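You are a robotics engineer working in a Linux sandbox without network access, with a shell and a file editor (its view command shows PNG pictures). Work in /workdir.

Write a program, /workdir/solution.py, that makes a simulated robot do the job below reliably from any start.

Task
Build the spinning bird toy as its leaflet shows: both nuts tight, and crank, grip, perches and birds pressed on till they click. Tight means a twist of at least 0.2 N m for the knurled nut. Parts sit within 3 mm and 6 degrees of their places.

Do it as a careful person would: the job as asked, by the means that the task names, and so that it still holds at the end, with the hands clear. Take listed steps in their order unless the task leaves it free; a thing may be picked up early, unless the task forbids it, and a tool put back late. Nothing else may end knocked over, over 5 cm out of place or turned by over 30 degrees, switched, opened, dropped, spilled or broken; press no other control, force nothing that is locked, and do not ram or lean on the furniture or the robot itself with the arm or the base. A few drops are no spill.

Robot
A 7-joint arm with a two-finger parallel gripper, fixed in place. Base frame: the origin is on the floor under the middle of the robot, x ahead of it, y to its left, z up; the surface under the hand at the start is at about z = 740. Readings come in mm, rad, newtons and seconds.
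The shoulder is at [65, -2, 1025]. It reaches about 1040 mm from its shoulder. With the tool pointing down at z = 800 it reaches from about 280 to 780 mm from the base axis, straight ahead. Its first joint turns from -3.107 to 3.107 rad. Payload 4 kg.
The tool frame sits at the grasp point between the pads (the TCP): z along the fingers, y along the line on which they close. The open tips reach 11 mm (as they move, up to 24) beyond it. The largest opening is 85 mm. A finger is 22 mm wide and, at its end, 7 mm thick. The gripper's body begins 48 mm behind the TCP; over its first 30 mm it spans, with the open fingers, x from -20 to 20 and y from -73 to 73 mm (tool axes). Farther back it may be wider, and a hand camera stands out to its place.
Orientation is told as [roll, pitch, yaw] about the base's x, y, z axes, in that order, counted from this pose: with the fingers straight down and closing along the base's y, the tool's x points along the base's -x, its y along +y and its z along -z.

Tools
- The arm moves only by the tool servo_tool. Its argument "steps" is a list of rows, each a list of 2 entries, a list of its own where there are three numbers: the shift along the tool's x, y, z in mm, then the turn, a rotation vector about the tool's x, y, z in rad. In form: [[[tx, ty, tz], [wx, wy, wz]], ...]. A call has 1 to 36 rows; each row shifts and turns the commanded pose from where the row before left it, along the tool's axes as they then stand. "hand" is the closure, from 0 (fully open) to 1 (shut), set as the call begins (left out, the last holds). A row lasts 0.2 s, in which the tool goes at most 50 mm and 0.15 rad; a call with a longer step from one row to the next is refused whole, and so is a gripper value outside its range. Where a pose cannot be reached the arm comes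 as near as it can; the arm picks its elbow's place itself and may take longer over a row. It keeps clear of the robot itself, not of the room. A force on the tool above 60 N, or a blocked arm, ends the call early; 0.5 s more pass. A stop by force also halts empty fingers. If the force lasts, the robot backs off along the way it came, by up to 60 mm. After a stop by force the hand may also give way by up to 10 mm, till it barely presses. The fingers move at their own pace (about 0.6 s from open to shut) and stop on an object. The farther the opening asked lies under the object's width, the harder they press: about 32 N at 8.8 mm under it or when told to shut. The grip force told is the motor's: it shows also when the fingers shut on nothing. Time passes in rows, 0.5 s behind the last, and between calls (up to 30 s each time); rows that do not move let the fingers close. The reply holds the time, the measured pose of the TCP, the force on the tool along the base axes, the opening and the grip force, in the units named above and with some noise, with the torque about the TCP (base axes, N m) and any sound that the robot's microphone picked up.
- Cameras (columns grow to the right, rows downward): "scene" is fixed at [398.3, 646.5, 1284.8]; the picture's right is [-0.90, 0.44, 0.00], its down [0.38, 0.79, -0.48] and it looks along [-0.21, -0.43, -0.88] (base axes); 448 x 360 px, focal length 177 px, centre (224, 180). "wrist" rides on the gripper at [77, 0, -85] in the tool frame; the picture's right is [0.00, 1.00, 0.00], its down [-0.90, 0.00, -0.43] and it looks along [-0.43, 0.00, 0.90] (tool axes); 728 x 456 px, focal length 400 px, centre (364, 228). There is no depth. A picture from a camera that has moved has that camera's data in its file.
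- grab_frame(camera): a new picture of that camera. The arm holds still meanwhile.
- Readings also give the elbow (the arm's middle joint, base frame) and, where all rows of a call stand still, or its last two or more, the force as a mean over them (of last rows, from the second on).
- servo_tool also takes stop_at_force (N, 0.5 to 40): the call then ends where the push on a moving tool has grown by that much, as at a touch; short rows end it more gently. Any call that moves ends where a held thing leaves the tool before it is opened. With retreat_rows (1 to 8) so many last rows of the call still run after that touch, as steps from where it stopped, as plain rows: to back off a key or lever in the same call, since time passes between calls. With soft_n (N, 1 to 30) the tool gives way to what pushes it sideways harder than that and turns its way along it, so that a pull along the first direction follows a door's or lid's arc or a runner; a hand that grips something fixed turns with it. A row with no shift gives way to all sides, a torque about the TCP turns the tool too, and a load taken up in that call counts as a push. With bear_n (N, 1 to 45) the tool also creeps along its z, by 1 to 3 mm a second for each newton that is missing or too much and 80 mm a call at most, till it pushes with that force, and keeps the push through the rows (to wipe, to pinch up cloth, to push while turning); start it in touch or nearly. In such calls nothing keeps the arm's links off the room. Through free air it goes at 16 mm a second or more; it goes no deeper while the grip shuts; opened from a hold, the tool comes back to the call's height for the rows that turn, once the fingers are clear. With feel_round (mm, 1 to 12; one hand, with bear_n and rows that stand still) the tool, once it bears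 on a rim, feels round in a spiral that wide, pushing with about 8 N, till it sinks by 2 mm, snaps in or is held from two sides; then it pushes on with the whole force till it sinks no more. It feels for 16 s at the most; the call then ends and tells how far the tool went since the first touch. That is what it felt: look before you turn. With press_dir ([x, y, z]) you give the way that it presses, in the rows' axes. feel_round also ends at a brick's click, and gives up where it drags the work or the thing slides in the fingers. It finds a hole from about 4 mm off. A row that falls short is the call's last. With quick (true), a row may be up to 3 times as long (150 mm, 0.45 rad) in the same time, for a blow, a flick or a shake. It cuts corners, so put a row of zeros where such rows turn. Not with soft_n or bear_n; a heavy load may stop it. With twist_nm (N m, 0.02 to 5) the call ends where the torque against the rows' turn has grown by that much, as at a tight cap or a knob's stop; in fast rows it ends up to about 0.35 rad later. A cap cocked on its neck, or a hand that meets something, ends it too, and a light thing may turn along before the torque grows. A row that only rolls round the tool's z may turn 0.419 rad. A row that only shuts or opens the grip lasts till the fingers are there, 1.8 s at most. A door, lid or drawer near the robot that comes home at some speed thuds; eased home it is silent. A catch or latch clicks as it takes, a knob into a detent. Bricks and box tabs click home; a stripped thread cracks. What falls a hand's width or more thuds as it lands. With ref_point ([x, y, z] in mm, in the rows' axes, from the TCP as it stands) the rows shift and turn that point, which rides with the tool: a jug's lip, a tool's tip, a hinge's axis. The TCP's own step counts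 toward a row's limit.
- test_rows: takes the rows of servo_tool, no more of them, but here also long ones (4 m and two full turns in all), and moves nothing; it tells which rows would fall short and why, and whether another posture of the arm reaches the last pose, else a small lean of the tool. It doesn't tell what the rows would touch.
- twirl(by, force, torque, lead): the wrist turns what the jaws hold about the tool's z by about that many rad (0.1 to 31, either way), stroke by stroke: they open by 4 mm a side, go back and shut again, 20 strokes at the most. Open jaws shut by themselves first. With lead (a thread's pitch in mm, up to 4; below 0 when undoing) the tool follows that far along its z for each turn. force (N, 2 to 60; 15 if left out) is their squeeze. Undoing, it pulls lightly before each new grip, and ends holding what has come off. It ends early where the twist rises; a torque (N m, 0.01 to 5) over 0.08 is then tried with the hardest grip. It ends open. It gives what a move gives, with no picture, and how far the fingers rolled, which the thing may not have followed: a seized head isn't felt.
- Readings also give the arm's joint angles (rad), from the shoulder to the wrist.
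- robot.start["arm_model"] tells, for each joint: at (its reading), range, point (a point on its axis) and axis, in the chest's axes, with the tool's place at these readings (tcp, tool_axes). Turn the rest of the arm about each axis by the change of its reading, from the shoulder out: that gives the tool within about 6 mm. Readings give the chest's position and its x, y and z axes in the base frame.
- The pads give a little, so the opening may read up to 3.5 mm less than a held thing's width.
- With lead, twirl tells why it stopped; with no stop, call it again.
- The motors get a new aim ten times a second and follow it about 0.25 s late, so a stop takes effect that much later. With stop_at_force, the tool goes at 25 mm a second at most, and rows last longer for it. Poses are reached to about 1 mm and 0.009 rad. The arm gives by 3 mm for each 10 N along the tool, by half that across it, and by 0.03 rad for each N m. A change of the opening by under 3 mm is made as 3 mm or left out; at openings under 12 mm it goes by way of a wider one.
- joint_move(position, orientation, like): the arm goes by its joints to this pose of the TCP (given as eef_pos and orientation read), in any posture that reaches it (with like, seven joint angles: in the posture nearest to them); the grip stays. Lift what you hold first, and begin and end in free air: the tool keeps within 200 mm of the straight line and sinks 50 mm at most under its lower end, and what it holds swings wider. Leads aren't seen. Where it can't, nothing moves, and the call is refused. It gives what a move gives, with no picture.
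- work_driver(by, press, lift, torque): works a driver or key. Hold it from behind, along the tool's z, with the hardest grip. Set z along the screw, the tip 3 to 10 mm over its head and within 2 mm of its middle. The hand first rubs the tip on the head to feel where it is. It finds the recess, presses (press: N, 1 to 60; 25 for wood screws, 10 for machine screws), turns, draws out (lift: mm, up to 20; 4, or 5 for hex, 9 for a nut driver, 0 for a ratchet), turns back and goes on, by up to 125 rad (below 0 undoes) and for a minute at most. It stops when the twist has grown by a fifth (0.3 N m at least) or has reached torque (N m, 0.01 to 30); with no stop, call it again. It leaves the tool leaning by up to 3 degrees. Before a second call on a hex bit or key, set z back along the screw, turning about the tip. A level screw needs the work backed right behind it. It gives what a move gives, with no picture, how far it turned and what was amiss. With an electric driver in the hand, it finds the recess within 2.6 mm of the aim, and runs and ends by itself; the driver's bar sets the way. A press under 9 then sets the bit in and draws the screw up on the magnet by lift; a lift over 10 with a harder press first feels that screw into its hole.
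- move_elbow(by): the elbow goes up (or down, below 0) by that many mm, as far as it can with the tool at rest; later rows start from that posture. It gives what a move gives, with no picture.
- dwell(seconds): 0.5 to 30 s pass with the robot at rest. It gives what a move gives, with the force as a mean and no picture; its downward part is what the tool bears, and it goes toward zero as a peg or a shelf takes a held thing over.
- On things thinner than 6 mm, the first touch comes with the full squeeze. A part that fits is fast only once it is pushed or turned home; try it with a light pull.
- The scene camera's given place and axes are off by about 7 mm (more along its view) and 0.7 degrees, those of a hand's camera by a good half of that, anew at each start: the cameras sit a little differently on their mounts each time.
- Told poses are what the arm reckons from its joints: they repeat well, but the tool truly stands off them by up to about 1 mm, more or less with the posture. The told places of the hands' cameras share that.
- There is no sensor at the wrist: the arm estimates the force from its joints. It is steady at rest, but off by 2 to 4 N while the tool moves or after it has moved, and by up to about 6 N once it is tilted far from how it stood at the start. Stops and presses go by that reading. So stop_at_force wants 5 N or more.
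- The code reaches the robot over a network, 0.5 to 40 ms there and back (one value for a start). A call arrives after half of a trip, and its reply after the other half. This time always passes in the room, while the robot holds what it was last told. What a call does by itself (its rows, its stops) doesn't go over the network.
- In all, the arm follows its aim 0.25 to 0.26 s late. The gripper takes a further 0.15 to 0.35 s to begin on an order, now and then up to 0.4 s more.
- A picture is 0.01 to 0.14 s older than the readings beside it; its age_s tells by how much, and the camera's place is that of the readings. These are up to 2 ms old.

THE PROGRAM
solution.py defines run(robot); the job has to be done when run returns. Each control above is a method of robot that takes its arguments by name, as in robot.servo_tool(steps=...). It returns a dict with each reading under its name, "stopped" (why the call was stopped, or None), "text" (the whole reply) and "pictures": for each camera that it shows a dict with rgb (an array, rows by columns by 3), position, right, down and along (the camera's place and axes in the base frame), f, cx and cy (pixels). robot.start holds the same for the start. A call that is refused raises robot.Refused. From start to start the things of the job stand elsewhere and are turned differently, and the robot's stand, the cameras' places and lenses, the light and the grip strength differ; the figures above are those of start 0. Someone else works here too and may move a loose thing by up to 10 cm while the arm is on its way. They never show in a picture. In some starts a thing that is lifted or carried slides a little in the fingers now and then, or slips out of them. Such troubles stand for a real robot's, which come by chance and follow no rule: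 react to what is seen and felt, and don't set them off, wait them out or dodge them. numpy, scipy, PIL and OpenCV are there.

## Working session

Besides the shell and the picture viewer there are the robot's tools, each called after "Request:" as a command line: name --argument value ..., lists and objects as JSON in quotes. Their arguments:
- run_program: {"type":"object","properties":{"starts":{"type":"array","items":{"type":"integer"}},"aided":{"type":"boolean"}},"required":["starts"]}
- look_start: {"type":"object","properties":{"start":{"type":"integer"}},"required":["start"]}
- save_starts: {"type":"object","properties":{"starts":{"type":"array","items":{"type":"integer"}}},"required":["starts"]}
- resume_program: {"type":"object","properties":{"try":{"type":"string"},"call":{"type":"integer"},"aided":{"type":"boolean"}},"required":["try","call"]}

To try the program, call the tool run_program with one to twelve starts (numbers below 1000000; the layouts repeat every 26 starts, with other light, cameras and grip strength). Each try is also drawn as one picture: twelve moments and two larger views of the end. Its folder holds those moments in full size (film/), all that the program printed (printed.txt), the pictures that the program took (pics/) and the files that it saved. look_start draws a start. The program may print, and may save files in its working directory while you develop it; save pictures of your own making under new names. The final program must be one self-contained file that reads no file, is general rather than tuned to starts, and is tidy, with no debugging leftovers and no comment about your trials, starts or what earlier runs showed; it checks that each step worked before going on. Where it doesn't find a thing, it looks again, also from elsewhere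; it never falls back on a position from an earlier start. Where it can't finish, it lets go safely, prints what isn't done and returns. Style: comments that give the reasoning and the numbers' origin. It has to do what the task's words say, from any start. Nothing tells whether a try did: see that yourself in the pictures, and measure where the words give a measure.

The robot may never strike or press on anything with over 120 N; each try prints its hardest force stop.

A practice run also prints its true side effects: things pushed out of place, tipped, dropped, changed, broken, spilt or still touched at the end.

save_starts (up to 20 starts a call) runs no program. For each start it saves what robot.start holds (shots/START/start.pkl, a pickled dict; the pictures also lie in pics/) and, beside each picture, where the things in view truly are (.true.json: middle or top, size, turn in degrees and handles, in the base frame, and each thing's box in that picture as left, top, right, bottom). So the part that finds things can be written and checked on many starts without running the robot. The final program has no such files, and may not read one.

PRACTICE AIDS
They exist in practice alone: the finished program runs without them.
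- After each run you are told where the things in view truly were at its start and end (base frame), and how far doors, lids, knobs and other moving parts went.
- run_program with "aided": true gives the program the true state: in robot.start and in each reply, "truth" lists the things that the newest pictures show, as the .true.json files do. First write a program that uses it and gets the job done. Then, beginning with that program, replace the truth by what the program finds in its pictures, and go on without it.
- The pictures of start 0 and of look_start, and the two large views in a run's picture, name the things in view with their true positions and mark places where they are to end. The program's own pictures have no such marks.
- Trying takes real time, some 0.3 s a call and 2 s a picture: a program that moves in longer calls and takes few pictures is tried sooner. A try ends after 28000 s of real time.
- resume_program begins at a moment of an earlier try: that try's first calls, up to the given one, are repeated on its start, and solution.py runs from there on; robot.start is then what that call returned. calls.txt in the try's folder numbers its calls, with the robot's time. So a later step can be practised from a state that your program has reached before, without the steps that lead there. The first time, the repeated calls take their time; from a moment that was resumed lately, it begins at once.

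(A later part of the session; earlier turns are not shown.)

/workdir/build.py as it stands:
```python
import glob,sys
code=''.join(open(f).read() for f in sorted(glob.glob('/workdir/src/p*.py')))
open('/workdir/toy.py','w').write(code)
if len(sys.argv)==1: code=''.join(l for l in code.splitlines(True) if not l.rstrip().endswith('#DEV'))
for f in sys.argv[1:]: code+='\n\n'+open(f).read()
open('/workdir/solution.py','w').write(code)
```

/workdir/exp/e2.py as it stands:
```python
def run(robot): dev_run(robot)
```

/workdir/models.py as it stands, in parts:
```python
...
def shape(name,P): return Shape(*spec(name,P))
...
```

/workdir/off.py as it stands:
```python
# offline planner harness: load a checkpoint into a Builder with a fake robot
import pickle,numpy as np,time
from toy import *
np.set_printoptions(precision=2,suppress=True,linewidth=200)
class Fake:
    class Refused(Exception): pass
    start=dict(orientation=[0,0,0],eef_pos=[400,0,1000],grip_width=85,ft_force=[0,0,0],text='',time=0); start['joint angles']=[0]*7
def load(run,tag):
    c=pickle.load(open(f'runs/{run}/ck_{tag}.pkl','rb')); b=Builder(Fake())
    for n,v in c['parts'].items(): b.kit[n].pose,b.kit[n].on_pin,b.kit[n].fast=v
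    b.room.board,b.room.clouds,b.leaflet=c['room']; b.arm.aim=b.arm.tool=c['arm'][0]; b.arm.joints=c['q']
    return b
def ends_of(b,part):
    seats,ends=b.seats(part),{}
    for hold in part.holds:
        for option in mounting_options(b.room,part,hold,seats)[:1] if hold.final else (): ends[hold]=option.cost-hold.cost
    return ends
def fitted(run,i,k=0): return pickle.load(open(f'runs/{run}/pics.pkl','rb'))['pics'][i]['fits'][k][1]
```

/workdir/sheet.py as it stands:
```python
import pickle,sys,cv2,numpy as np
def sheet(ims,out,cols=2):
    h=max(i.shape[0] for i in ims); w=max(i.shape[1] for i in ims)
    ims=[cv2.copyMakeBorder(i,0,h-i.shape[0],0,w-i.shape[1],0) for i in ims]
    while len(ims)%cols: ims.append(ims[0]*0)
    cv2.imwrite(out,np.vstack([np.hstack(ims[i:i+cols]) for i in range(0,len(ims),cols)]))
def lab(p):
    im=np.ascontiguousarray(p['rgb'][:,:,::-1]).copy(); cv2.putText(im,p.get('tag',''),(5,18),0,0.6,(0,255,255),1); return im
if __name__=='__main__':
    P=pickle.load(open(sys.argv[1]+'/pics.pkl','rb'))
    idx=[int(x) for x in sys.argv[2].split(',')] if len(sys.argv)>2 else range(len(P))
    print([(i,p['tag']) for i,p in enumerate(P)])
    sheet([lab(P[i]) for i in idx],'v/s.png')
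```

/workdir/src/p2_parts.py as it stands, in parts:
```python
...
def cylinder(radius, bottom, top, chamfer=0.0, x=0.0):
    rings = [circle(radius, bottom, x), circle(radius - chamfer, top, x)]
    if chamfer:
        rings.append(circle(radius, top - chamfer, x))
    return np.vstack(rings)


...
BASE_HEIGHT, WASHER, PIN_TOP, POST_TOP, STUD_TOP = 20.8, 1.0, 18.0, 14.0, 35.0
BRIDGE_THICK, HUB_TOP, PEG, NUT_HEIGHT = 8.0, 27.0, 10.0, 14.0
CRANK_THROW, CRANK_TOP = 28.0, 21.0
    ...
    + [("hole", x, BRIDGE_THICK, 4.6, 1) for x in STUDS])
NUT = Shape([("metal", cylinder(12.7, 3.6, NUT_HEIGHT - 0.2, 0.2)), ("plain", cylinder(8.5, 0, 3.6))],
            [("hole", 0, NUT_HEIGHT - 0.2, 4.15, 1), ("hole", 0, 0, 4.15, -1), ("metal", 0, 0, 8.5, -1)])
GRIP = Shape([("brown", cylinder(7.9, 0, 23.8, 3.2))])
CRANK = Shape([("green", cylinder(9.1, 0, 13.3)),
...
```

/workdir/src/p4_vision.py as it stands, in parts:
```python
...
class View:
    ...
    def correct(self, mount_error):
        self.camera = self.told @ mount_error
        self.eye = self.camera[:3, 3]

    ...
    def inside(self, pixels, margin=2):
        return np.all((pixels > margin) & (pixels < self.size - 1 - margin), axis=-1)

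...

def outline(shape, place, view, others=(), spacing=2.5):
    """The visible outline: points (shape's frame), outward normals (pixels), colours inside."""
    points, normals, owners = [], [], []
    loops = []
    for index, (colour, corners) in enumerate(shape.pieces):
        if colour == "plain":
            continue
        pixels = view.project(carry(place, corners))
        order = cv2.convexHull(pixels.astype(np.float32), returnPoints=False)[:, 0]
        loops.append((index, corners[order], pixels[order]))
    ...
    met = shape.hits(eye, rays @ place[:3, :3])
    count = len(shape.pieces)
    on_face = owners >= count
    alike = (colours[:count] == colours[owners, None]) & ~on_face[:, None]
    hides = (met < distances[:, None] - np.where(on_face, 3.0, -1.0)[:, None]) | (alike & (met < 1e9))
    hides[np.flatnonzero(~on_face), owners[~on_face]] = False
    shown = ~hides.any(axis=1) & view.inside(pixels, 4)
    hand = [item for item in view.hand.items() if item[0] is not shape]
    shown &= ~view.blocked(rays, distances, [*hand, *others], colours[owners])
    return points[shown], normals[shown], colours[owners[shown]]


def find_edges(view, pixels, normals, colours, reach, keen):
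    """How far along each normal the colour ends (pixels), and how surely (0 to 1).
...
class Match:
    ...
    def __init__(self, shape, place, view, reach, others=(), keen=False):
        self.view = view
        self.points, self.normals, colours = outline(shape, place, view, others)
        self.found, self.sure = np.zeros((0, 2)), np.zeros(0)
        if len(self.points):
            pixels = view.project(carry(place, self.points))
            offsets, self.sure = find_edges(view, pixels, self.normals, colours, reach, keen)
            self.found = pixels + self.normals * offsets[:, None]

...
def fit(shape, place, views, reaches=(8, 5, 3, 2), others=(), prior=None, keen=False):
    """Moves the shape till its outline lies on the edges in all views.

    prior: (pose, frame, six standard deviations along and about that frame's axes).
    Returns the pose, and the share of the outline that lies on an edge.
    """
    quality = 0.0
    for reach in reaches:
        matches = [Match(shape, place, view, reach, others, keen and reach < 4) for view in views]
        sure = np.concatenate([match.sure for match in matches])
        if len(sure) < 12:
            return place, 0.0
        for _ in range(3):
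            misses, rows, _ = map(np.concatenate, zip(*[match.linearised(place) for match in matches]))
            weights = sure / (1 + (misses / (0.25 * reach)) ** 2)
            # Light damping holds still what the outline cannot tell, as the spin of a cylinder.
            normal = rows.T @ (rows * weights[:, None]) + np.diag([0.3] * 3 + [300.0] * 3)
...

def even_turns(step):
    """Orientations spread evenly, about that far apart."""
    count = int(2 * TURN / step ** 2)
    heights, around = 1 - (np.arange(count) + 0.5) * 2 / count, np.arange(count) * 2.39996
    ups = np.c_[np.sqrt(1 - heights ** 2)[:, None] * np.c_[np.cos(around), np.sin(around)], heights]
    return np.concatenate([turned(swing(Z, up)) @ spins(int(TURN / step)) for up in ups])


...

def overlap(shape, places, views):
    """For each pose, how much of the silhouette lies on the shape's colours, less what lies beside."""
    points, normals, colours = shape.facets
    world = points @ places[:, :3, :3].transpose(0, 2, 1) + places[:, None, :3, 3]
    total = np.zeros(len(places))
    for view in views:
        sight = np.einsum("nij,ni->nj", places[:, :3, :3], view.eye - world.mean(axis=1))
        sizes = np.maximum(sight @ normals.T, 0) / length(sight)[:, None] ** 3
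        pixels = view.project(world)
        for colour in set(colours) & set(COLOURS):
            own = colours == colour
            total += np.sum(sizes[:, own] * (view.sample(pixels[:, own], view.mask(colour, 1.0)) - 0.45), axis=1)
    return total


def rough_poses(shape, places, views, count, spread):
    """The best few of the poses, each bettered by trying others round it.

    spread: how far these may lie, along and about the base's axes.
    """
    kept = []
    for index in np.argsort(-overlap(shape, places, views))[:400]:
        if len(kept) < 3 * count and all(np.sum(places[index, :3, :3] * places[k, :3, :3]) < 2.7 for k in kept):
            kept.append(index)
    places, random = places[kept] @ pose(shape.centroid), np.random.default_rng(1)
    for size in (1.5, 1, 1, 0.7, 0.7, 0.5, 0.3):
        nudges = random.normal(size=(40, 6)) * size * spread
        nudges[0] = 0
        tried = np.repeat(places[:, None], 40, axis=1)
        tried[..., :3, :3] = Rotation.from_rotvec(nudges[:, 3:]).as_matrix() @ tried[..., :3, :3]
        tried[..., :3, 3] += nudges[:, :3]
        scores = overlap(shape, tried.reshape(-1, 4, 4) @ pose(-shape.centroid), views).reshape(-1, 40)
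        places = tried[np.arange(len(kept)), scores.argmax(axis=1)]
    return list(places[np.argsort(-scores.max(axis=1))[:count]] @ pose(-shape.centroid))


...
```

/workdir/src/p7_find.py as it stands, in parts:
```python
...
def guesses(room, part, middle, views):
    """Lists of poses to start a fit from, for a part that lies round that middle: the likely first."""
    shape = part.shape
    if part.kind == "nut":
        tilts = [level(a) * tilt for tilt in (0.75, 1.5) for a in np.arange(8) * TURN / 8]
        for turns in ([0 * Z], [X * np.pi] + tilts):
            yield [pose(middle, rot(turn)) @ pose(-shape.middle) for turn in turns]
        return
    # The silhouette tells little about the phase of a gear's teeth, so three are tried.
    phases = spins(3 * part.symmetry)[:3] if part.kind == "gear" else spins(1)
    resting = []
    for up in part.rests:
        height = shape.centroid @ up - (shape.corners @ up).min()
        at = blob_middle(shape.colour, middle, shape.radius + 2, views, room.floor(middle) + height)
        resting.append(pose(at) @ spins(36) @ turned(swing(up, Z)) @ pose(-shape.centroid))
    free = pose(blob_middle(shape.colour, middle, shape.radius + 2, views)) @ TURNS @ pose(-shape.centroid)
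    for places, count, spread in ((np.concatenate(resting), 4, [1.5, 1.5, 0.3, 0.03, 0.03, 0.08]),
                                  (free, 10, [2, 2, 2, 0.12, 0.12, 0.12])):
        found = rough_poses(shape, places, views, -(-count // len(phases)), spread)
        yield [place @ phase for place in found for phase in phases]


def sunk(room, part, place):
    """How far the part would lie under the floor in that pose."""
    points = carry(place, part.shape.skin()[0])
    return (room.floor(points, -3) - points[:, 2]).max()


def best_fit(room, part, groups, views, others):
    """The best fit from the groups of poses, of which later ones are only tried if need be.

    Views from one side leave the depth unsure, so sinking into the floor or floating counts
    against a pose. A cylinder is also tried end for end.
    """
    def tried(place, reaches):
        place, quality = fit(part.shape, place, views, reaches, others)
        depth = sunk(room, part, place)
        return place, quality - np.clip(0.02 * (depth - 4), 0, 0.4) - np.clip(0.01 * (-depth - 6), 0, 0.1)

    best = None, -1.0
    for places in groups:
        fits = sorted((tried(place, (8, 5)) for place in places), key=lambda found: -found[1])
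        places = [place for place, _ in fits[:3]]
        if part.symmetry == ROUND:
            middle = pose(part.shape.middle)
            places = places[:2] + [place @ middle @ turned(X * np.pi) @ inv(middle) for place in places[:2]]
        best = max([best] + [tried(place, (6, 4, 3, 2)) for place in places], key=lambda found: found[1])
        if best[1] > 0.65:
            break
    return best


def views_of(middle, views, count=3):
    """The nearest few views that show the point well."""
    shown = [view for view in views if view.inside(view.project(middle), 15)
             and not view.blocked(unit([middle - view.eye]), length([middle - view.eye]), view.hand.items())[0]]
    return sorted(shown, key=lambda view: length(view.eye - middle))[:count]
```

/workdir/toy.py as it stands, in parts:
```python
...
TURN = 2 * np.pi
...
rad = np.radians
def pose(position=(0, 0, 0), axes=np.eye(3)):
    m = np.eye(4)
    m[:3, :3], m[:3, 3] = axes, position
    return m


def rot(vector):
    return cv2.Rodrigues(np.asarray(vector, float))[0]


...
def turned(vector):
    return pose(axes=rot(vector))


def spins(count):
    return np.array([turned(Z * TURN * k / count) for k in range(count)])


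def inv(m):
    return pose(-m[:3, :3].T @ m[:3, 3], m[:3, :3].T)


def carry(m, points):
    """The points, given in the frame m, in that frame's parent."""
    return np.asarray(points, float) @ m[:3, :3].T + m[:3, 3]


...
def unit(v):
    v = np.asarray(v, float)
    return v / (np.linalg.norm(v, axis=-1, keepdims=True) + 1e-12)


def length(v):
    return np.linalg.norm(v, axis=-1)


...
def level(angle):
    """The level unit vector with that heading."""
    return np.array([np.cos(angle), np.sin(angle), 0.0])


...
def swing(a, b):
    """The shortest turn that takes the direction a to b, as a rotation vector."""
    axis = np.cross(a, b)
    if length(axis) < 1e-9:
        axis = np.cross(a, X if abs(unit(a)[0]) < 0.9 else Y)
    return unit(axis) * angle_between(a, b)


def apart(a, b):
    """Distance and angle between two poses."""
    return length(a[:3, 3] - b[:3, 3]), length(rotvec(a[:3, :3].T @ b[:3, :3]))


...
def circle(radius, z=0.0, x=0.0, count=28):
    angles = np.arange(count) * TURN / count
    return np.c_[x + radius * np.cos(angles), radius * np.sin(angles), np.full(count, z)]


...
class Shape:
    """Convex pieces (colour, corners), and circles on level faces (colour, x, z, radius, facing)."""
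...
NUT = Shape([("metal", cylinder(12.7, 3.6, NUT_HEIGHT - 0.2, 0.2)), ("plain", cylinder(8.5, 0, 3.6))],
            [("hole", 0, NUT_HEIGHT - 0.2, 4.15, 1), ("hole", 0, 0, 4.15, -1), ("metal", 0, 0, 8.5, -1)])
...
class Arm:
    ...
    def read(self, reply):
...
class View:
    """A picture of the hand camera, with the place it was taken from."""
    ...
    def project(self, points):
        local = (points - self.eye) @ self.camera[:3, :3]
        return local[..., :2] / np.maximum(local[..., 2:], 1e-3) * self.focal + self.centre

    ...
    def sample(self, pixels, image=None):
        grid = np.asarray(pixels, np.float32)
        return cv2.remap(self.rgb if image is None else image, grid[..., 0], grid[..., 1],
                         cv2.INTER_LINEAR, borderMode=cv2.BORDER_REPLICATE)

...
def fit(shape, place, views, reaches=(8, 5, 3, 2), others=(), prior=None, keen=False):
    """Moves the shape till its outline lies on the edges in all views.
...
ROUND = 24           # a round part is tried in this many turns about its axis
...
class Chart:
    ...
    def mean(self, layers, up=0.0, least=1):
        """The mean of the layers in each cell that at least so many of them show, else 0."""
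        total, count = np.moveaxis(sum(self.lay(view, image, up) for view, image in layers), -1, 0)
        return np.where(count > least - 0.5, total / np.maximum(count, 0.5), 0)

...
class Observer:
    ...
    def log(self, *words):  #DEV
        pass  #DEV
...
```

View /workdir/v/a.png

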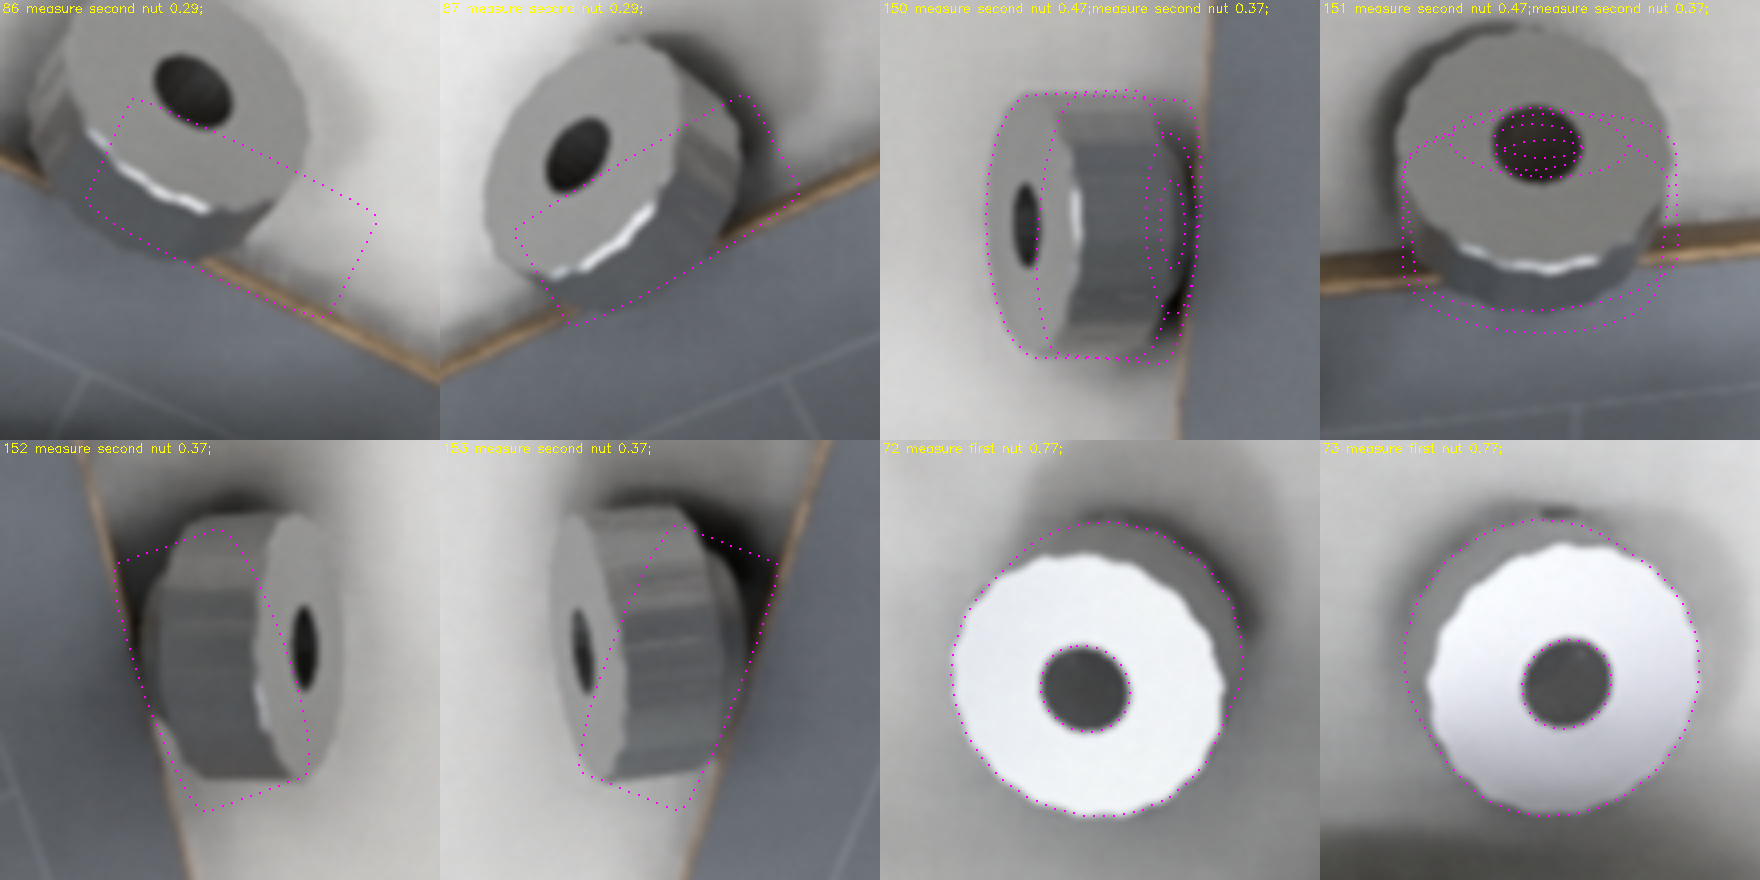

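View /workdir/v/s.png

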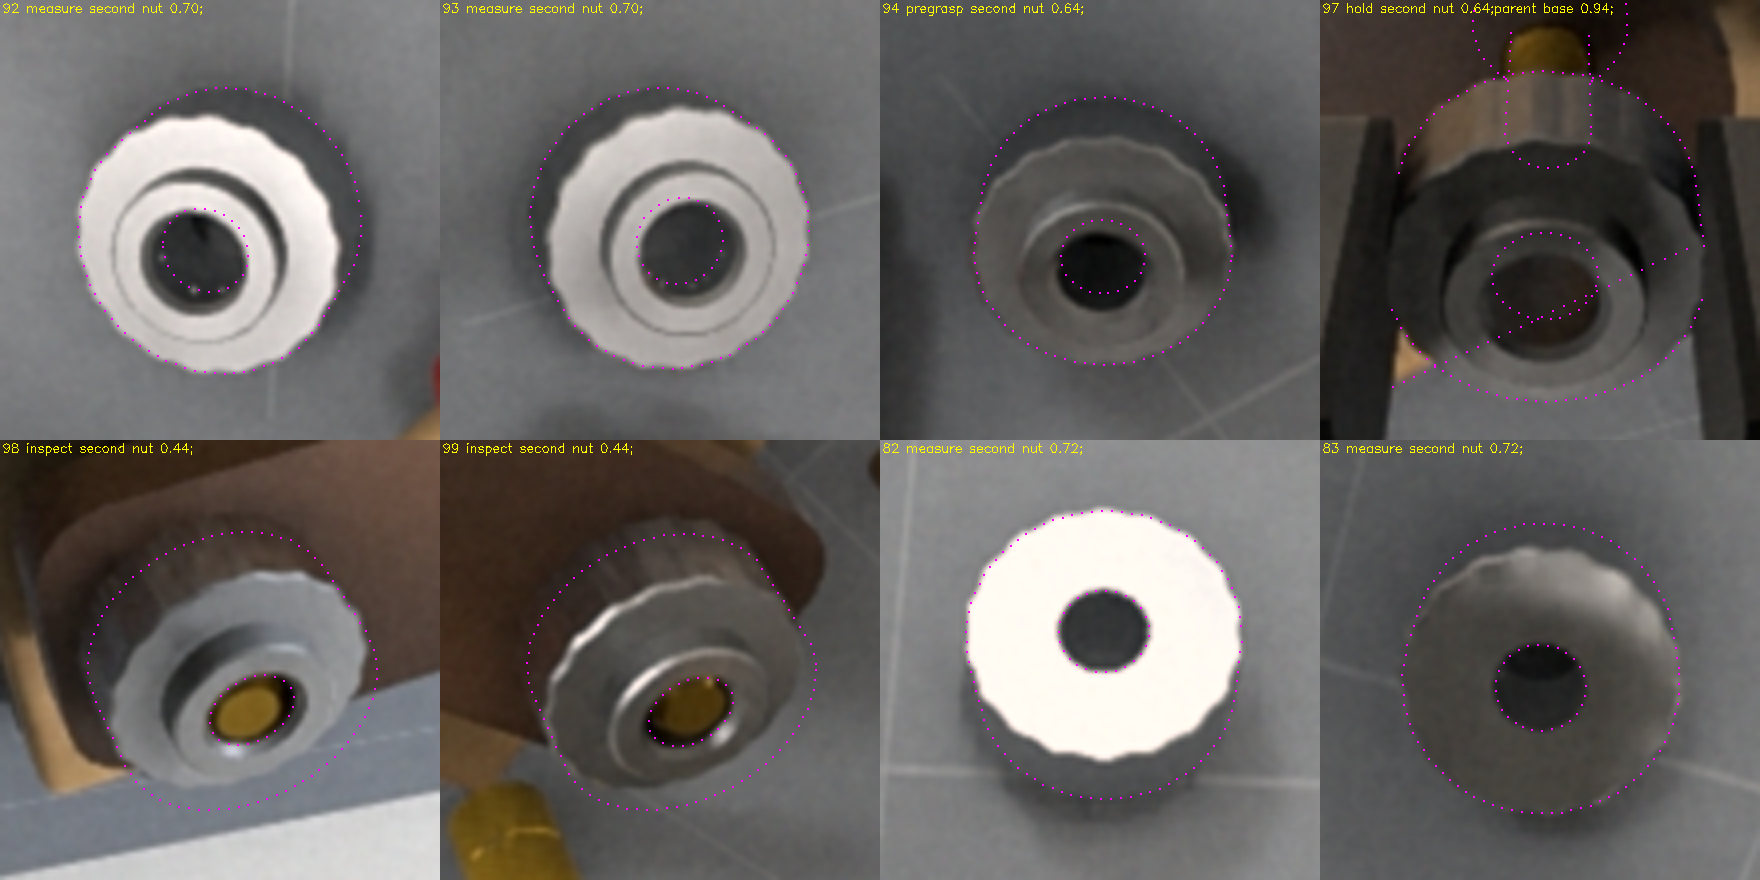

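```bash
cd /workdir
cat > t26.py <<'E'
# fit nut model details on upside-down close views
from off import *
import toy,cv2
def views(run,idx):
    P=pickle.load(open(f'runs/{run}/pics.pkl','rb'))['pics']; out=[]
    for i in idx:
        q=dict(P[i]); q['rgb']=cv2.imdecode(q['rgb'],1); out.append(View(q,q['width'],q['m']))
    return out
if __name__=='__main__':
    V=views('019_start144',[92,93,94]); p=fitted('019_start144',92); c=pose(Z*8.7); p=p@c@turned(X*np.pi)@inv(c)
    print(p[:3,3])
    # radial profiles on the boss plane and on the face plane
    for v in V:
        l=v.rgb.mean(2)
        for z in (0,1):
            print(z,[int(v.sample(v.project(carry(p,circle(r,z)))[None],l).mean()) for r in np.arange(3,10,0.5)])
    for circles in ([("hole",0,0,4.15,-1),("metal",0,0,8.5,-1)],[("hole",0,0,4.8,-1),("metal",0,0,7.5,-1)],[("hole",0,0.4,4.6,-1),("metal",0,0.5,8,-1)],[("hole",0,0.4,4.6,-1),("metal",0,0.5,8,-1),("metal",0,3.6,12.5,-1)],[("hole",0,0.4,4.6,-1),("metal",0,3.6,12.5,-1)]):
        S=Shape(NUT.pieces,circles)
        print(circles,[round(fit(S,p,[v],(4,3,2),(),(p,p,[1,1,1,.02,.02,1]))[1],2) for v in V],fit(S,p,V,(4,3,2))[1])
E
python3 t26.py
```

```text
[273.35 568.86 763.21]
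0 [48, 47, 56, 70, 124, 205, 216, 215, 216, 197, 161, 163, 177, 198]
1 [49, 48, 49, 79, 138, 188, 212, 217, 214, 180, 146, 164, 194, 211]
0 [52, 52, 55, 90, 133, 159, 173, 175, 163, 136, 129, 159, 173, 173]
1 [51, 52, 64, 98, 130, 150, 167, 170, 152, 134, 141, 162, 171, 174]
0 [17, 18, 30, 56, 74, 76, 75, 77, 85, 85, 77, 78, 80, 80]
1 [16, 22, 34, 49, 67, 75, 76, 83, 86, 81, 76, 76, 78, 80]
[('hole', 0, 0, 4.15, -1), ('metal', 0, 0, 8.5, -1)] [np.float64(0.6), np.float64(0.72), np.float64(0.68)] 0.6922454392451924
[('hole', 0, 0, 4.8, -1), ('metal', 0, 0, 7.5, -1)] [np.float64(0.82), np.float64(0.82), np.float64(0.62)] 0.7605405778697895
[('hole', 0, 0.4, 4.6, -1), ('metal', 0, 0.5, 8, -1)] [np.float64(0.71), np.float64(0.79), np.float64(0.7)] 0.7010554889202173
[('hole', 0, 0.4, 4.6, -1), ('metal', 0, 0.5, 8, -1), ('metal', 0, 3.6, 12.5, -1)] [np.float64(0.74), np.float64(0.81), np.float64(0.67)] 0.7421882231242036
[('hole', 0, 0.4, 4.6, -1), ('metal', 0, 3.6, 12.5, -1)] [np.float64(0.79), np.float64(0.83), np.float64(0.74)] 0.7837807184290138
```

```bash
cd /workdir && python3 - <<'E'
import re
def sub(f,a,b,n=1):
    s=open(f).read(); assert s.count(a)>=1,(f,a); open(f,'w').write(s.replace(a,b) if n==0 else s.replace(a,b,n))
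f='src/p2_parts.py'
sub(f,'''NUT = Shape([("metal", cylinder(12.7, 3.6, NUT_HEIGHT - 0.2, 0.2)), ("plain", cylinder(8.5, 0, 3.6))],
            [("hole", 0, NUT_HEIGHT - 0.2, 4.15, 1), ("hole", 0, 0, 4.15, -1), ("metal", 0, 0, 8.5, -1)])
GRIP = Shape([("brown", cylinder(7.9, 0, 23.8, 3.2))])''','''NUT = Shape([("metal", cylinder(12.7, NUT_BOSS, NUT_TOP, 0.2)), ("plain", cylinder(8.2, 0, NUT_BOSS))],
            [("hole", 0, NUT_TOP, 4.15, 1), ("metal", 0, NUT_TOP, 12.5, 1),
             ("hole", 0, 0, 4.75, -1), ("metal", 0, 0, 7.6, -1), ("metal", 0, NUT_BOSS, 12.5, -1)])
GRIP = Shape([("brown", cylinder(7.9, 0, 23.8, 3.2))], [("hole", 0, 1.0, 3.3, -1)])''')
sub(f,'BRIDGE_THICK, HUB_TOP, PEG, NUT_HEIGHT = 8.0, 27.0, 10.0, 14.0','BRIDGE_THICK, HUB_TOP, PEG, NUT_BOSS, NUT_TOP = 8.0, 27.0, 10.0, 3.6, 13.8')
f='src/p4_vision.py'
sub(f,'''def outline(shape, place, view, others=(), spacing=2.5):
    """The visible outline: points (shape's frame), outward normals (pixels), colours inside."""''','''def outline(shape, place, view, others=(), keen=False, spacing=2.5):
    """The visible outline: points (shape's frame), outward normals (pixels), colours inside.

    Unless keen, it leaves out what stands against another thing of the same colour.
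    """''')
sub(f,"[*hand, *others], colours[owners])","[*hand, *others], None if keen else colours[owners])")
sub(f,"outline(shape, place, view, others)\n","outline(shape, place, view, others, keen)\n")
sub(f,"find_edges(view, pixels, self.normals, colours, reach, keen)","find_edges(view, pixels, self.normals, colours, reach, keen and reach < 4)")
sub(f,"others, keen and reach < 4) for view in views]","others, keen) for view in views]")
sub(f,'''def rough_poses(shape, places, views, count, spread):''','''def nut_marks(places, views):
    """For each pose of a nut, how plainly the views show its dark hole and the rim of its face."""
    sides = np.array([np.vstack([circle(radius, z, count=10) for radius, z in rings]) for rings in (
        ((2.7, 0), (6.2, 0), (11, NUT_BOSS), (14.2, NUT_BOSS)), [(r, NUT_TOP) for r in (2.6, 5.8, 11, 14.2)])])
    holes, rims, weights = np.zeros((3, len(places)))
    for view in views:
        facing = np.sum(places[:, :3, 2] * unit(view.eye - places[:, :3, 3]), axis=1)
        world = sides[(facing > 0) * 1] @ places[:, :3, :3].transpose(0, 2, 1) + places[:, None, :3, 3]
        light = np.log(view.sample(view.project(world)).mean(axis=2) + 10)
        hole, face, rim, beyond = np.split(light, 4, axis=1)
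        # A step of 30 % counts in full. A face seen edge-on tells nothing.
        weight = np.clip(np.abs(facing) * 4 - 0.8, 0, 1)
        holes += weight * np.clip((face - hole) / 0.3, -1, 1).mean(axis=1)
        rims += weight * (np.minimum(np.abs(rim - beyond), 0.3) - np.minimum(np.abs(rim - face), 0.3)).mean(axis=1)
        weights += weight
    return holes / np.maximum(weights, 1), rims / 0.3 / np.maximum(weights, 1), weights / len(views)


def rough_poses(shape, places, views, count, spread):''')
E
grep -n "NUT_HEIGHT" src/*.py; cat ds.py; sed -n 1,60p t20.py
```

```text
import pickle,glob,cv2,numpy as np
from sheet import sheet,lab
def load(run):
    f=glob.glob(f'/workdir/runs/*{run}/pics.pkl')[-1] if not run.endswith('.pkl') else run
    d=pickle.load(open(f,'rb'))
    for p in d['pics']: p['rgb']=cv2.imdecode(p['rgb'],1)
    return d
SETS=['009_start100']+[f'010_start{s}' for s in (104,106,112,118,121,123,128,116)]
from off import *
for run,tag in (('016_start118','blue bird'),('016_start116','yellow bird'),('016_start116','grip')):
    b=load(run,tag.replace(' ','_')); p=b.kit[tag]; b.room.set_board(b.room.board)
    if run.endswith('118'): b.put(p,pickle.load(open(f'runs/{run}/pics.pkl','rb'))['pics'][155]['fits'][0][1])
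    t=time.time(); print(tag,'listed',len(direct_picks(b.room,p,p.same_poses(),dict.fromkeys(p.holds,0))))
    H=makeshift_holds(b.room,p); print(len(H),time.time()-t)
    picks=direct_picks(b.room,p,p.pose[None],dict.fromkeys(H,0)); print(time.time()-t)
    for o in picks:
        put=parking_option(b.room,p,o.hold)
        print('cost %.1f w %.1f open %.1f'%(o.cost,o.hold.width,o.opening),'z',o.tool[:3,2],'y in part',o.hold.tool[:3,1],'tips',carry(o.hold.tool,Z*tip_reach(o.hold.width)),'put',None if put is None else (put.tool[:3,2],-sunk(b.room,p,put.place)))
```

```bash
cd /workdir && cat > ed.py <<'E'
def sub(f,a,b,n=1):
    f='/workdir/src/'+f if '/' not in f else f
    s=open(f).read(); assert s.count(a)>=1,(f,a); open(f,'w').write(s.replace(a,b) if n==0 else s.replace(a,b,n))
def cut(f,start,end,new):
    f='/workdir/src/'+f if '/' not in f else f
    s=open(f).read(); i=s.index(start); j=s.index(end,i) if end else len(s); open(f,'w').write(s[:i]+new+s[j:])
E
python3 - <<'E'
from ed import *
cut('p4_vision.py','def even_turns','def overlap','''def even_tilts(step):
    """Turns that take z to directions spread evenly, about that far apart."""
    count = int(2 * TURN / step ** 2)
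    heights, around = 1 - (np.arange(count) + 0.5) * 2 / count, np.arange(count) * 2.39996
    ups = np.c_[np.sqrt(1 - heights ** 2)[:, None] * np.c_[np.cos(around), np.sin(around)], heights]
    return [turned(swing(Z, up)) for up in ups]


TURNS = np.concatenate([tilt @ spins(20) for tilt in even_tilts(rad(18))])


''')
cut('p4_vision.py','def nut_marks','def rough_poses','''# On either side of a nut: rings in its hole, round the hole, just inside the rim and just outside.
NUT_RINGS = np.array([np.vstack([circle(radius, z, count=10) for radius, z in zip((2.6, 6, 11, 14.2), heights)])
                      for heights in ([0, 0, NUT_BOSS, NUT_BOSS], [NUT_TOP] * 4)])


def nut_marks(places, views):
    """For each pose of a nut, how plainly the views show its dark hole, and its rim (up to 1)."""
    holes, rims, weights = np.zeros((3, len(places)))
    for view in views:
        facing = np.sum(places[:, :3, 2] * unit(view.eye - places[:, :3, 3]), axis=1)
        world = NUT_RINGS[(facing > 0) * 1] @ places[:, :3, :3].transpose(0, 2, 1) + places[:, None, :3, 3]
        light = np.log(view.sample(view.project(world)).mean(axis=2) + 10) / 0.3    # 30 % counts in full
        hole, face, rim, beyond = np.split(light, 4, axis=1)
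        weight = np.clip(np.abs(facing) * 4 - 0.8, 0, 1)    # a face seen edge-on tells nothing
        holes += weight * np.clip(face - hole, -1, 1).mean(axis=1)
        rims += weight * (np.minimum(np.abs(rim - beyond), 1) - np.minimum(np.abs(rim - face), 1)).mean(axis=1)
        weights += weight
    return np.array([holes, rims]) / np.maximum(weights, 0.6 * len(views))


def rough_nut_poses(middle, views, count):
    """The best few of all tilts, each at its best place within 15 mm of that middle."""
    shifts = np.mgrid[-15:16:2.5, -15:16:2.5, -15:16:3.0].reshape(3, -1).T
    found = []
    for tilt in even_tilts(rad(24)):
        places = np.tile(pose(middle) @ tilt @ pose(-NUT.middle), (len(shifts), 1, 1))
        places[:, :3, 3] += shifts
        scores = nut_marks(places, views).sum(axis=0)
        found.append((scores.max(), places[scores.argmax()]))
    return [place for _, place in sorted(found, key=lambda item: -item[0])[:count]]


''')
cut('p7_find.py','        tilts = [level(a) * tilt','    # The silhouette tells','''        yield [pose(middle - shape.middle)]
        yield rough_nut_poses(middle, views, 8)
        yield [pose(middle, rot(level(towards) * np.pi / 2)) @ pose(-shape.middle)    # on its side
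               for towards in rad(np.arange(0, 360, 45))]
        return
''')
cut('p7_find.py','def best_fit','def views_of','''def best_fit(room, part, groups, views, others):
    """The best fit from the groups of poses, of which later ones are only tried if need be.

    A wrong pose often lies at a wrong depth, so sinking into the floor or floating counts
    against it, beyond a hundredth of the camera's distance. A cylinder is also tried end for end.
    """
    def tried(place, reaches):
        place, quality = fit(part.shape, place, views, reaches, others)
        depth, doubt = sunk(room, part, place), length(views[0].eye - place[:3, 3]) / 100
        quality -= np.clip(0.03 * (depth - doubt), 0, 0.4) + np.clip(0.03 * (-depth - doubt), 0, 0.08)
        if part.kind == "nut":    # any edge passes for bare metal, so its hole must show too
            quality -= np.clip(0.4 * (0.6 - nut_marks(place[None], views)[0, 0]), 0, 0.2)
        return place, quality

    best = None, -1.0
    for places in groups:
        fits = sorted((tried(place, (8, 5)) for place in places), key=lambda found: -found[1])
        places = [place for place, _ in fits[:3]]
        if part.symmetry == ROUND:
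            middle = pose(part.shape.pieces[0][1].mean(axis=0) if part.kind == "nut" else part.shape.middle)
            places = places[:2] + [place @ middle @ turned(X * np.pi) @ inv(middle) for place in places[:2]]
        best = max([best] + [tried(place, (6, 4, 3, 2)) for place in places], key=lambda found: found[1])
        if best[1] > 0.65:
            break
    return best


''')
E
python3 build.py exp/dev.py exp/e2.py
cat > t27.py <<'E'
# re-evaluate measure / candidate fits of a kind in earlier runs with the present code
from off import *
import sys,cv2,re,glob
from multiprocessing import Pool
def mk(P,idx):
    out=[]
    for i in idx:
        q=dict(P[i]); q['rgb']=cv2.imdecode(q['rgb'],1); out.append(View(q,q['width'],q['m']))
    return out
def one(a):
    run,what,kind=a; P=pickle.load(open(f'runs/{run}/pics.pkl','rb'))['pics']; out=[]; n=0
    b=load(run,'green_gear'); seen=set()
    for l in open(f'runs/{run}/log.txt'):
        m=re.match(rf'(\d+) {what} (\w* ?{kind}) q(\S+) at \[(.*?)\].*tilt (\S+) pics \[(.*?)\]',l)
        if not m or (m[4],m[6]) in seen: continue
        seen.add((m[4],m[6])); n+=1
        if n>14: break
        part=b.kit[m[2]]; mid=np.array(m[4].split(),float); idx=list(map(int,m[6].split(','))); V=mk(P,idx)
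        if what=='candidate' and int(m[1])<100:
            for v in V: v.correct(P[-1]['m'])
        t=time.process_time(); pl,q=best_fit(b.room,part,guesses(b.room,part,mid,V),V,[])
        out.append(f"{run[-3:]} {m[1]:>4} {m[2]:10} old q{m[3]} {mid.astype(int)} tilt {m[5]:>5} | new q{q:.2f} {carry(pl,part.shape.middle).round().astype(int)} tilt {np.degrees(np.arccos(pl[2,2])):.0f} sunk {sunk(b.room,part,pl):.1f} "+(f"marks {nut_marks(pl[None],V)[:,0]}" if kind=='nut' else '')+f" {idx} {time.process_time()-t:.1f}s")
    return out
if __name__=='__main__':
    runs=[r[5:] for r in sorted(glob.glob('runs/'+sys.argv[3]+'*'))]
    for o in Pool(4).map(one,[(r,sys.argv[1],sys.argv[2]) for r in runs]): print('\n'.join(o))
E
nproc; OMP_NUM_THREADS=1 python3 t27.py measure nut 019
```

```text
2
131  260 first nut  old q0.83 [273 411 757] tilt   0.7 | new q0.86 [273 411 757] tilt 0 sunk 0.3 marks [1.   0.95] [62, 63] 0.0s
131  480 second nut old q0.10 [247 475 758] tilt  51.1 | new q-0.07 [258 481 761] tilt 104 sunk 2.9 marks [0.06 0.03] [70, 71] 0.9s
131  517 second nut old q0.73 [224 399 757] tilt   0.8 | new q0.74 [224 399 757] tilt 1 sunk 0.1 marks [1.   0.58] [75, 76] 0.0s
132  295 first nut  old q0.77 [538 554 747] tilt   0.9 | new q0.83 [538 554 747] tilt 1 sunk -0.1 marks [1.   0.83] [72, 73] 0.0s
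132  318 first nut  old q0.74 [344 409 757] tilt   2.0 | new q0.78 [344 409 757] tilt 1 sunk 0.4 marks [1.   0.93] [78, 79] 0.0s
132  546 second nut old q0.29 [554 495 761] tilt  92.1 | new q0.72 [552 503 751] tilt 45 sunk 0.8 marks [1.   0.72] [86, 87] 0.8s
132  593 second nut old q0.25 [141 374 752] tilt 108.3 | new q0.17 [150 357 757] tilt 64 sunk -4.0 marks [0.59 0.1 ] [109, 110] 1.0s
132  616 second nut old q0.36 [ 75 540 750] tilt  86.0 | new q0.26 [ 72 540 762] tilt 104 sunk -8.1 marks [ 0.6  -0.08] [114, 115] 0.9s
132  623 second nut old q0.30 [ 75 540 749] tilt  85.9 | new q0.14 [ 80 542 764] tilt 129 sunk -10.2 marks [0.73 0.02] [114, 115, 116, 117] 1.8s
132  638 second nut old q0.35 [-113  597  757] tilt  81.7 | new q0.34 [-100  597  750] tilt 88 sunk 2.4 marks [0.75 0.01] [121, 122] 0.9s
132  646 second nut old q0.28 [-113  597  757] tilt  82.2 | new q0.13 [-107  594  769] tilt 71 sunk -15.5 marks [0.56 0.07] [121, 122, 123, 124] 1.7s
132  654 second nut old q0.30 [-113  597  757] tilt  92.0 | new q0.30 [-98 595 749] tilt 89 sunk 3.9 marks [0.6  0.06] [125, 126] 0.8s
132  662 second nut old q0.23 [-114  596  752] tilt  90.1 | new q0.09 [-129  586  762] tilt 99 sunk -8.5 marks [ 0.44 -0.13] [125, 126, 127, 128] 1.7s
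132  773 second nut old q0.47 [550 500 755] tilt  89.4 | new q0.76 [552 502 751] tilt 47 sunk 0.8 marks [1.   0.73] [150, 151] 0.8s
132  788 second nut old q0.37 [550 501 753] tilt  96.0 | new q0.74 [552 502 751] tilt 47 sunk 0.6 marks [1.   0.64] [150, 151, 152, 153] 1.5s
132  906 second nut old q0.24 [463  56 763] tilt 106.6 | new q0.05 [457  60 759] tilt 102 sunk -5.0 marks [ 0.42 -0.15] [175, 176] 0.8s
132  935 second nut old q0.19 [268 243 745] tilt  96.8 | new q0.09 [257 243 754] tilt 94 sunk -1.2 marks [ 0.09 -0.07] [180, 181] 0.8s
133  341 first nut  old q0.74 [479 407 758] tilt   0.9 | new q0.81 [479 407 758] tilt 1 sunk -0.5 marks [1.   0.94] [79, 80] 0.0s
133  566 second nut old q0.77 [543 504 748] tilt   0.9 | new q0.82 [543 504 748] tilt 1 sunk -0.6 marks [1.   0.62] [87, 88] 0.0s
134  256 first nut  old q0.75 [198 437 757] tilt   0.9 | new q0.82 [198 437 757] tilt 0 sunk 0.1 marks [1.   0.85] [62, 63] 0.0s
134  477 second nut old q0.80 [390 303 757] tilt   0.6 | new q0.84 [390 303 757] tilt 0 sunk 0.2 marks [1.   0.85] [70, 71] 0.0s
135  332 first nut  old q0.15 [338 -89 753] tilt   2.5 | new q0.15 [353 -96 762] tilt 54 sunk 0.5 marks [ 0.48 -0.11] [76, 77] 1.0s
135  351 first nut  old q0.77 [346  -2 756] tilt   0.1 | new q0.77 [346  -2 756] tilt 0 sunk 0.6 marks [1.   0.88] [81, 82] 0.0s
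135  566 second nut old q0.80 [664 -14 746] tilt   0.2 | new q0.85 [664 -14 746] tilt 1 sunk 0.8 marks [1.   0.82] [89, 90] 0.0s
136  248 first nut  old q0.73 [293 632 757] tilt   1.8 | new q0.78 [293 632 757] tilt 1 sunk 0.0 marks [1.   0.86] [62, 63] 0.0s
136  465 second nut old q0.79 [114 512 756] tilt   1.0 | new q0.83 [114 512 756] tilt 1 sunk 0.8 marks [1.   0.63] [70, 71] 0.0s
137  263 first nut  old q0.79 [322 667 757] tilt   0.3 | new q0.80 [322 667 757] tilt 1 sunk 0.1 marks [1.   0.89] [62, 63] 0.0s
137  481 second nut old q0.75 [308 410 757] tilt   0.5 | new q0.82 [308 410 757] tilt 0 sunk 0.0 marks [1.   0.77] [70, 71] 0.0s
138  306 first nut  old q0.77 [463 348 757] tilt   0.7 | new q0.80 [463 348 757] tilt 2 sunk 0.1 marks [1.   0.74] [72, 73] 0.0s
138  525 second nut old q0.22 [400 634 756] tilt  84.4 | new q0.14 [403 645 761] tilt 83 sunk 1.7 marks [ 0.48 -0.19] [80, 81] 0.9s
138  539 second nut old q0.77 [338 571 757] tilt   1.8 | new q0.80 [338 571 757] tilt 1 sunk 0.2 marks [1.   0.89] [85, 86] 0.0s
139  294 first nut  old q0.71 [504 498 757] tilt   0.5 | new q0.76 [504 498 757] tilt 1 sunk 0.4 marks [1.   0.89] [62, 63] 0.1s
139  516 second nut old q0.78 [426 643 747] tilt   0.9 | new q0.81 [426 643 747] tilt 0 sunk 0.3 marks [1.  0.8] [70, 71] 0.0s
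139  541 second nut old q0.79 [224 471 756] tilt   0.5 | new q0.82 [224 471 756] tilt 0 sunk 0.7 marks [1.   0.77] [76, 77] 0.0s
140  349 first nut  old q0.76 [291 580 757] tilt   0.6 | new q0.82 [291 580 757] tilt 0 sunk -0.3 marks [1.   0.88] [62, 63] 0.0s
140  587 second nut old q0.67 [520 542 757] tilt   2.1 | new q0.72 [520 542 757] tilt 1 sunk 0.4 marks [1.   0.83] [70, 71] 0.0s
144  267 first nut  old q0.71 [345 609 757] tilt   1.7 | new q0.76 [345 609 757] tilt 1 sunk 0.2 marks [1.   0.77] [62, 63] 0.0s
144  504 second nut old q0.79 [281 659 751] tilt  49.2 | new q0.70 [281 659 751] tilt 48 sunk 0.8 marks [1.   0.61] [76, 77] 0.8s
144  528 second nut old q0.72 [299 566 757] tilt   1.1 | new q0.75 [299 565 757] tilt 0 sunk 0.3 marks [1.   0.46] [82, 83] 0.0s
144  548 second nut old q0.08 [378 533 841] tilt  88.9 | new q-0.01 [362 546 858] tilt 42 sunk -96.7 marks [ 0.42 -0.  ] [87, 88] 0.8s
144  561 second nut old q0.70 [273 569 753] tilt   1.9 | new q0.85 [273 569 756] tilt 180 sunk 0.6 marks [1.   0.86] [92, 93] 0.0s
144 2408 second nut old q0.61 [700 236 777] tilt  96.3 | new q0.33 [703 225 784] tilt 116 sunk -20.2 marks [0.66 0.1 ] [130, 131] 0.8s
144 2468 second nut old q0.91 [703 241 775] tilt  82.4 | new q0.37 [703 248 764] tilt 81 sunk -0.6 marks [0.83 0.2 ] [138, 139] 0.8s
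144 2504 second nut old q0.47 [704 239 776] tilt  75.0 | new q0.33 [703 225 791] tilt 8 sunk -32.7 marks [0.63 0.31] [140, 141] 0.8s
144 2516 second nut old q0.52 [706 242 778] tilt  89.4 | new q0.35 [720 233 766] tilt 115 sunk -2.1 marks [ 0.51 -0.05] [140, 141, 142, 143] 1.6s
149  325 first nut  old q0.63 [299 593 757] tilt   0.4 | new q0.66 [299 593 757] tilt 0 sunk 0.4 marks [1.   0.94] [74, 75] 0.0s
149  543 second nut old q0.79 [499 494 746] tilt   1.1 | new q0.81 [498 494 746] tilt 1 sunk 1.1 marks [1.   0.81] [82, 83] 0.0s
149  566 second nut old q0.74 [252 459 756] tilt   1.5 | new q0.75 [252 459 756] tilt 1 sunk 0.8 marks [1.   0.76] [88, 89] 0.0s
```

```bash
cd /workdir && OMP_NUM_THREADS=1 python3 t27.py candidate nut 019_start13 | cut -c1-175 | awk 'NR<=75'
```

```text
131   59 first nut  old q0.74 [273 410 757] tilt   9.9 | new q0.82 [273 411 757] tilt 5 sunk 0.5 marks [1.   0.92] [10, 9, 8] 0.0s
131   59 second nut old q0.79 [247 473 758] tilt   3.7 | new q0.84 [247 473 758] tilt 3 sunk -0.5 marks [1.   0.97] [11, 10, 9] 0.0s
131  505 second nut old q0.68 [224 399 757] tilt   1.6 | new q0.75 [224 399 757] tilt 1 sunk -0.3 marks [1.   0.77] [73, 72, 74] 0.1s
132   60 first nut  old q0.54 [540 556 745] tilt  19.6 | new q0.68 [539 554 747] tilt 2 sunk 0.3 marks [1.  0.5] [11, 10] 0.0s
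132   60 first nut  old q0.56 [554 494 762] tilt 123.7 | new q0.83 [552 502 751] tilt 51 sunk 0.7 marks [0.68 0.19] [11, 10] 0.8s
132   60 first nut  old q0.50 [280 241 753] tilt 124.8 | new q0.21 [287 229 749] tilt 80 sunk 4.2 marks [ 0.41 -0.05] [11, 10, 9] 1.2s
132   60 first nut  old q0.58 [492 218 756] tilt 109.3 | new q0.21 [480 229 760] tilt 109 sunk 3.6 marks [ 0.28 -0.44] [9, 10, 8] 1.3s
132   60 second nut old q0.57 [373 154 759] tilt 126.2 | new q0.25 [375 156 757] tilt 55 sunk -4.8 marks [0. 0.] [10, 9, 8] 1.2s
132  585 second nut old q0.53 [554 499 754] tilt  97.8 | new q0.84 [552 502 750] tilt 46 sunk 1.0 marks [0.98 0.34] [107, 106, 105] 1.1s
132  585 second nut old q0.65 [141 374 749] tilt 110.3 | new q0.52 [138 369 751] tilt 96 sunk 2.2 marks [0.   0.11] [91, 92] 0.8s
132  585 second nut old q0.47 [568 -59 753] tilt 106.2 | new q0.33 [566 -57 754] tilt 92 sunk -1.0 marks [0.01 0.01] [96, 97] 0.8s
132  611 second nut old q0.48 [-45 209 756] tilt  97.5 | new q0.51 [-43 208 756] tilt 104 sunk -2.5 marks [0.65 0.01] [111, 113] 0.8s
132  611 second nut old q0.57 [ 73 540 750] tilt 112.3 | new q0.38 [ 82 539 752] tilt 83 sunk 1.3 marks [ 0.32 -0.3 ] [112, 111] 0.8s
132  611 second nut old q0.51 [250 248 748] tilt  55.8 | new q0.27 [263 234 758] tilt 143 sunk -5.2 marks [ 0.5  -0.34] [113, 112] 0.8s
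132  632 second nut old q0.47 [-114  596  751] tilt  51.6 | new q0.37 [-115  594  750] tilt 5 sunk -2.8 marks [ 0.54 -0.1 ] [118, 120] 0.8s
132  632 second nut old q0.62 [-92 607 748] tilt 120.8 | new q0.39 [-86 608 757] tilt 114 sunk -3.0 marks [0. 0.] [118, 120] 0.8s
132  762 second nut old q0.64 [549 500 758] tilt  97.3 | new q0.78 [551 502 751] tilt 46 sunk 0.5 marks [0.99 0.41] [148, 147, 149] 1.0s
133   67 first nut  old q0.76 [480 407 758] tilt   7.9 | new q0.82 [480 407 757] tilt 6 sunk 0.3 marks [1.   0.96] [7, 6, 5] 0.0s
133   67 second nut old q0.54 [544 506 747] tilt  27.4 | new q0.72 [542 504 747] tilt 3 sunk 0.1 marks [1.   0.53] [6, 7] 0.0s
133   67 second nut old q0.54 [396  58 756] tilt 125.5 | new q0.23 [407  43 754] tilt 81 sunk -0.6 marks [0.37 0.05] [8, 9, 7] 1.2s
133   67 second nut old q0.55 [449   5 756] tilt 126.6 | new q0.24 [449   5 758] tilt 116 sunk -4.2 marks [ 0. -0.] [9, 8, 10] 1.3s
134   58 first nut  old q0.79 [197 436 758] tilt   6.7 | new q0.85 [197 436 758] tilt 6 sunk 0.2 marks [1.   0.87] [12, 11, 10] 0.0s
134   58 second nut old q0.76 [388 302 756] tilt  10.4 | new q0.84 [388 302 757] tilt 4 sunk 0.9 marks [1.   0.95] [9, 10, 8] 0.0s
135   64 first nut  old q0.69 [338 -89 754] tilt   6.2 | new q0.83 [339 -89 754] tilt 2 sunk 3.0 marks [1.   0.78] [7, 8] 0.0s
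135   64 second nut old q0.51 [667 -12 748] tilt  28.2 | new q0.64 [664 -12 747] tilt 6 sunk 0.3 marks [1.   0.47] [7, 6] 0.8s
135  345 first nut  old q0.78 [346  -2 758] tilt   6.8 | new q0.81 [346  -1 757] tilt 1 sunk -0.3 marks [1.   0.95] [79, 80, 78] 0.1s
136   58 first nut  old q0.67 [294 633 757] tilt  14.3 | new q0.76 [294 632 757] tilt 8 sunk 1.3 marks [1.   0.96] [12, 11, 10] 0.0s
136   58 second nut old q0.76 [112 511 753] tilt  14.7 | new q0.81 [115 512 756] tilt 3 sunk 1.1 marks [1.   0.66] [12, 11] 0.0s
137   59 first nut  old q0.59 [307 409 758] tilt  11.6 | new q0.66 [307 409 757] tilt 11 sunk 1.3 marks [1.   0.86] [11, 10, 9] 0.1s
137   59 first nut  old q0.66 [323 667 756] tilt   3.8 | new q0.72 [323 666 756] tilt 2 sunk 0.9 marks [1.   0.83] [12, 11, 10] 0.1s
137   59 first nut  old q0.56 [524 188 753] tilt 106.2 | new q0.29 [519 189 758] tilt 87 sunk 4.9 marks [0.24 0.1 ] [7, 8, 6] 1.3s
138   64 first nut  old q0.78 [464 348 758] tilt   4.6 | new q0.80 [463 348 758] tilt 3 sunk -0.2 marks [1.   0.91] [10, 9, 8] 0.1s
138   64 second nut old q0.59 [401 632 761] tilt  30.1 | new q0.75 [402 633 756] tilt 4 sunk 1.1 marks [1.   0.61] [11, 12] 0.0s
138   64 second nut old q0.51 [255 263 752] tilt 123.0 | new q0.26 [266 253 759] tilt 94 sunk -5.4 marks [0.46 0.11] [10, 11, 9] 1.2s
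138   64 second nut old q0.48 [208 312 753] tilt 124.0 | new q0.26 [209 312 755] tilt 122 sunk -0.3 marks [0. 0.] [11, 10] 0.8s
138  534 second nut old q0.76 [338 571 757] tilt   3.7 | new q0.83 [338 571 757] tilt 1 sunk 0.4 marks [1.   0.95] [84, 82, 83] 0.0s
139   63 first nut  old q0.63 [504 500 757] tilt  20.4 | new q0.66 [505 500 757] tilt 18 sunk 2.6 marks [0.87 0.76] [10, 9, 8] 0.0s
139   63 first nut  old q0.57 [425 643 748] tilt   4.5 | new q0.61 [425 643 749] tilt 6 sunk -0.8 marks [1.   0.37] [11, 10, 12] 1.2s
139   63 first nut  old q0.51 [476  50 761] tilt 130.2 | new q0.30 [479  38 753] tilt 82 sunk -0.4 marks [ 0.49 -0.18] [7, 6] 0.8s
```

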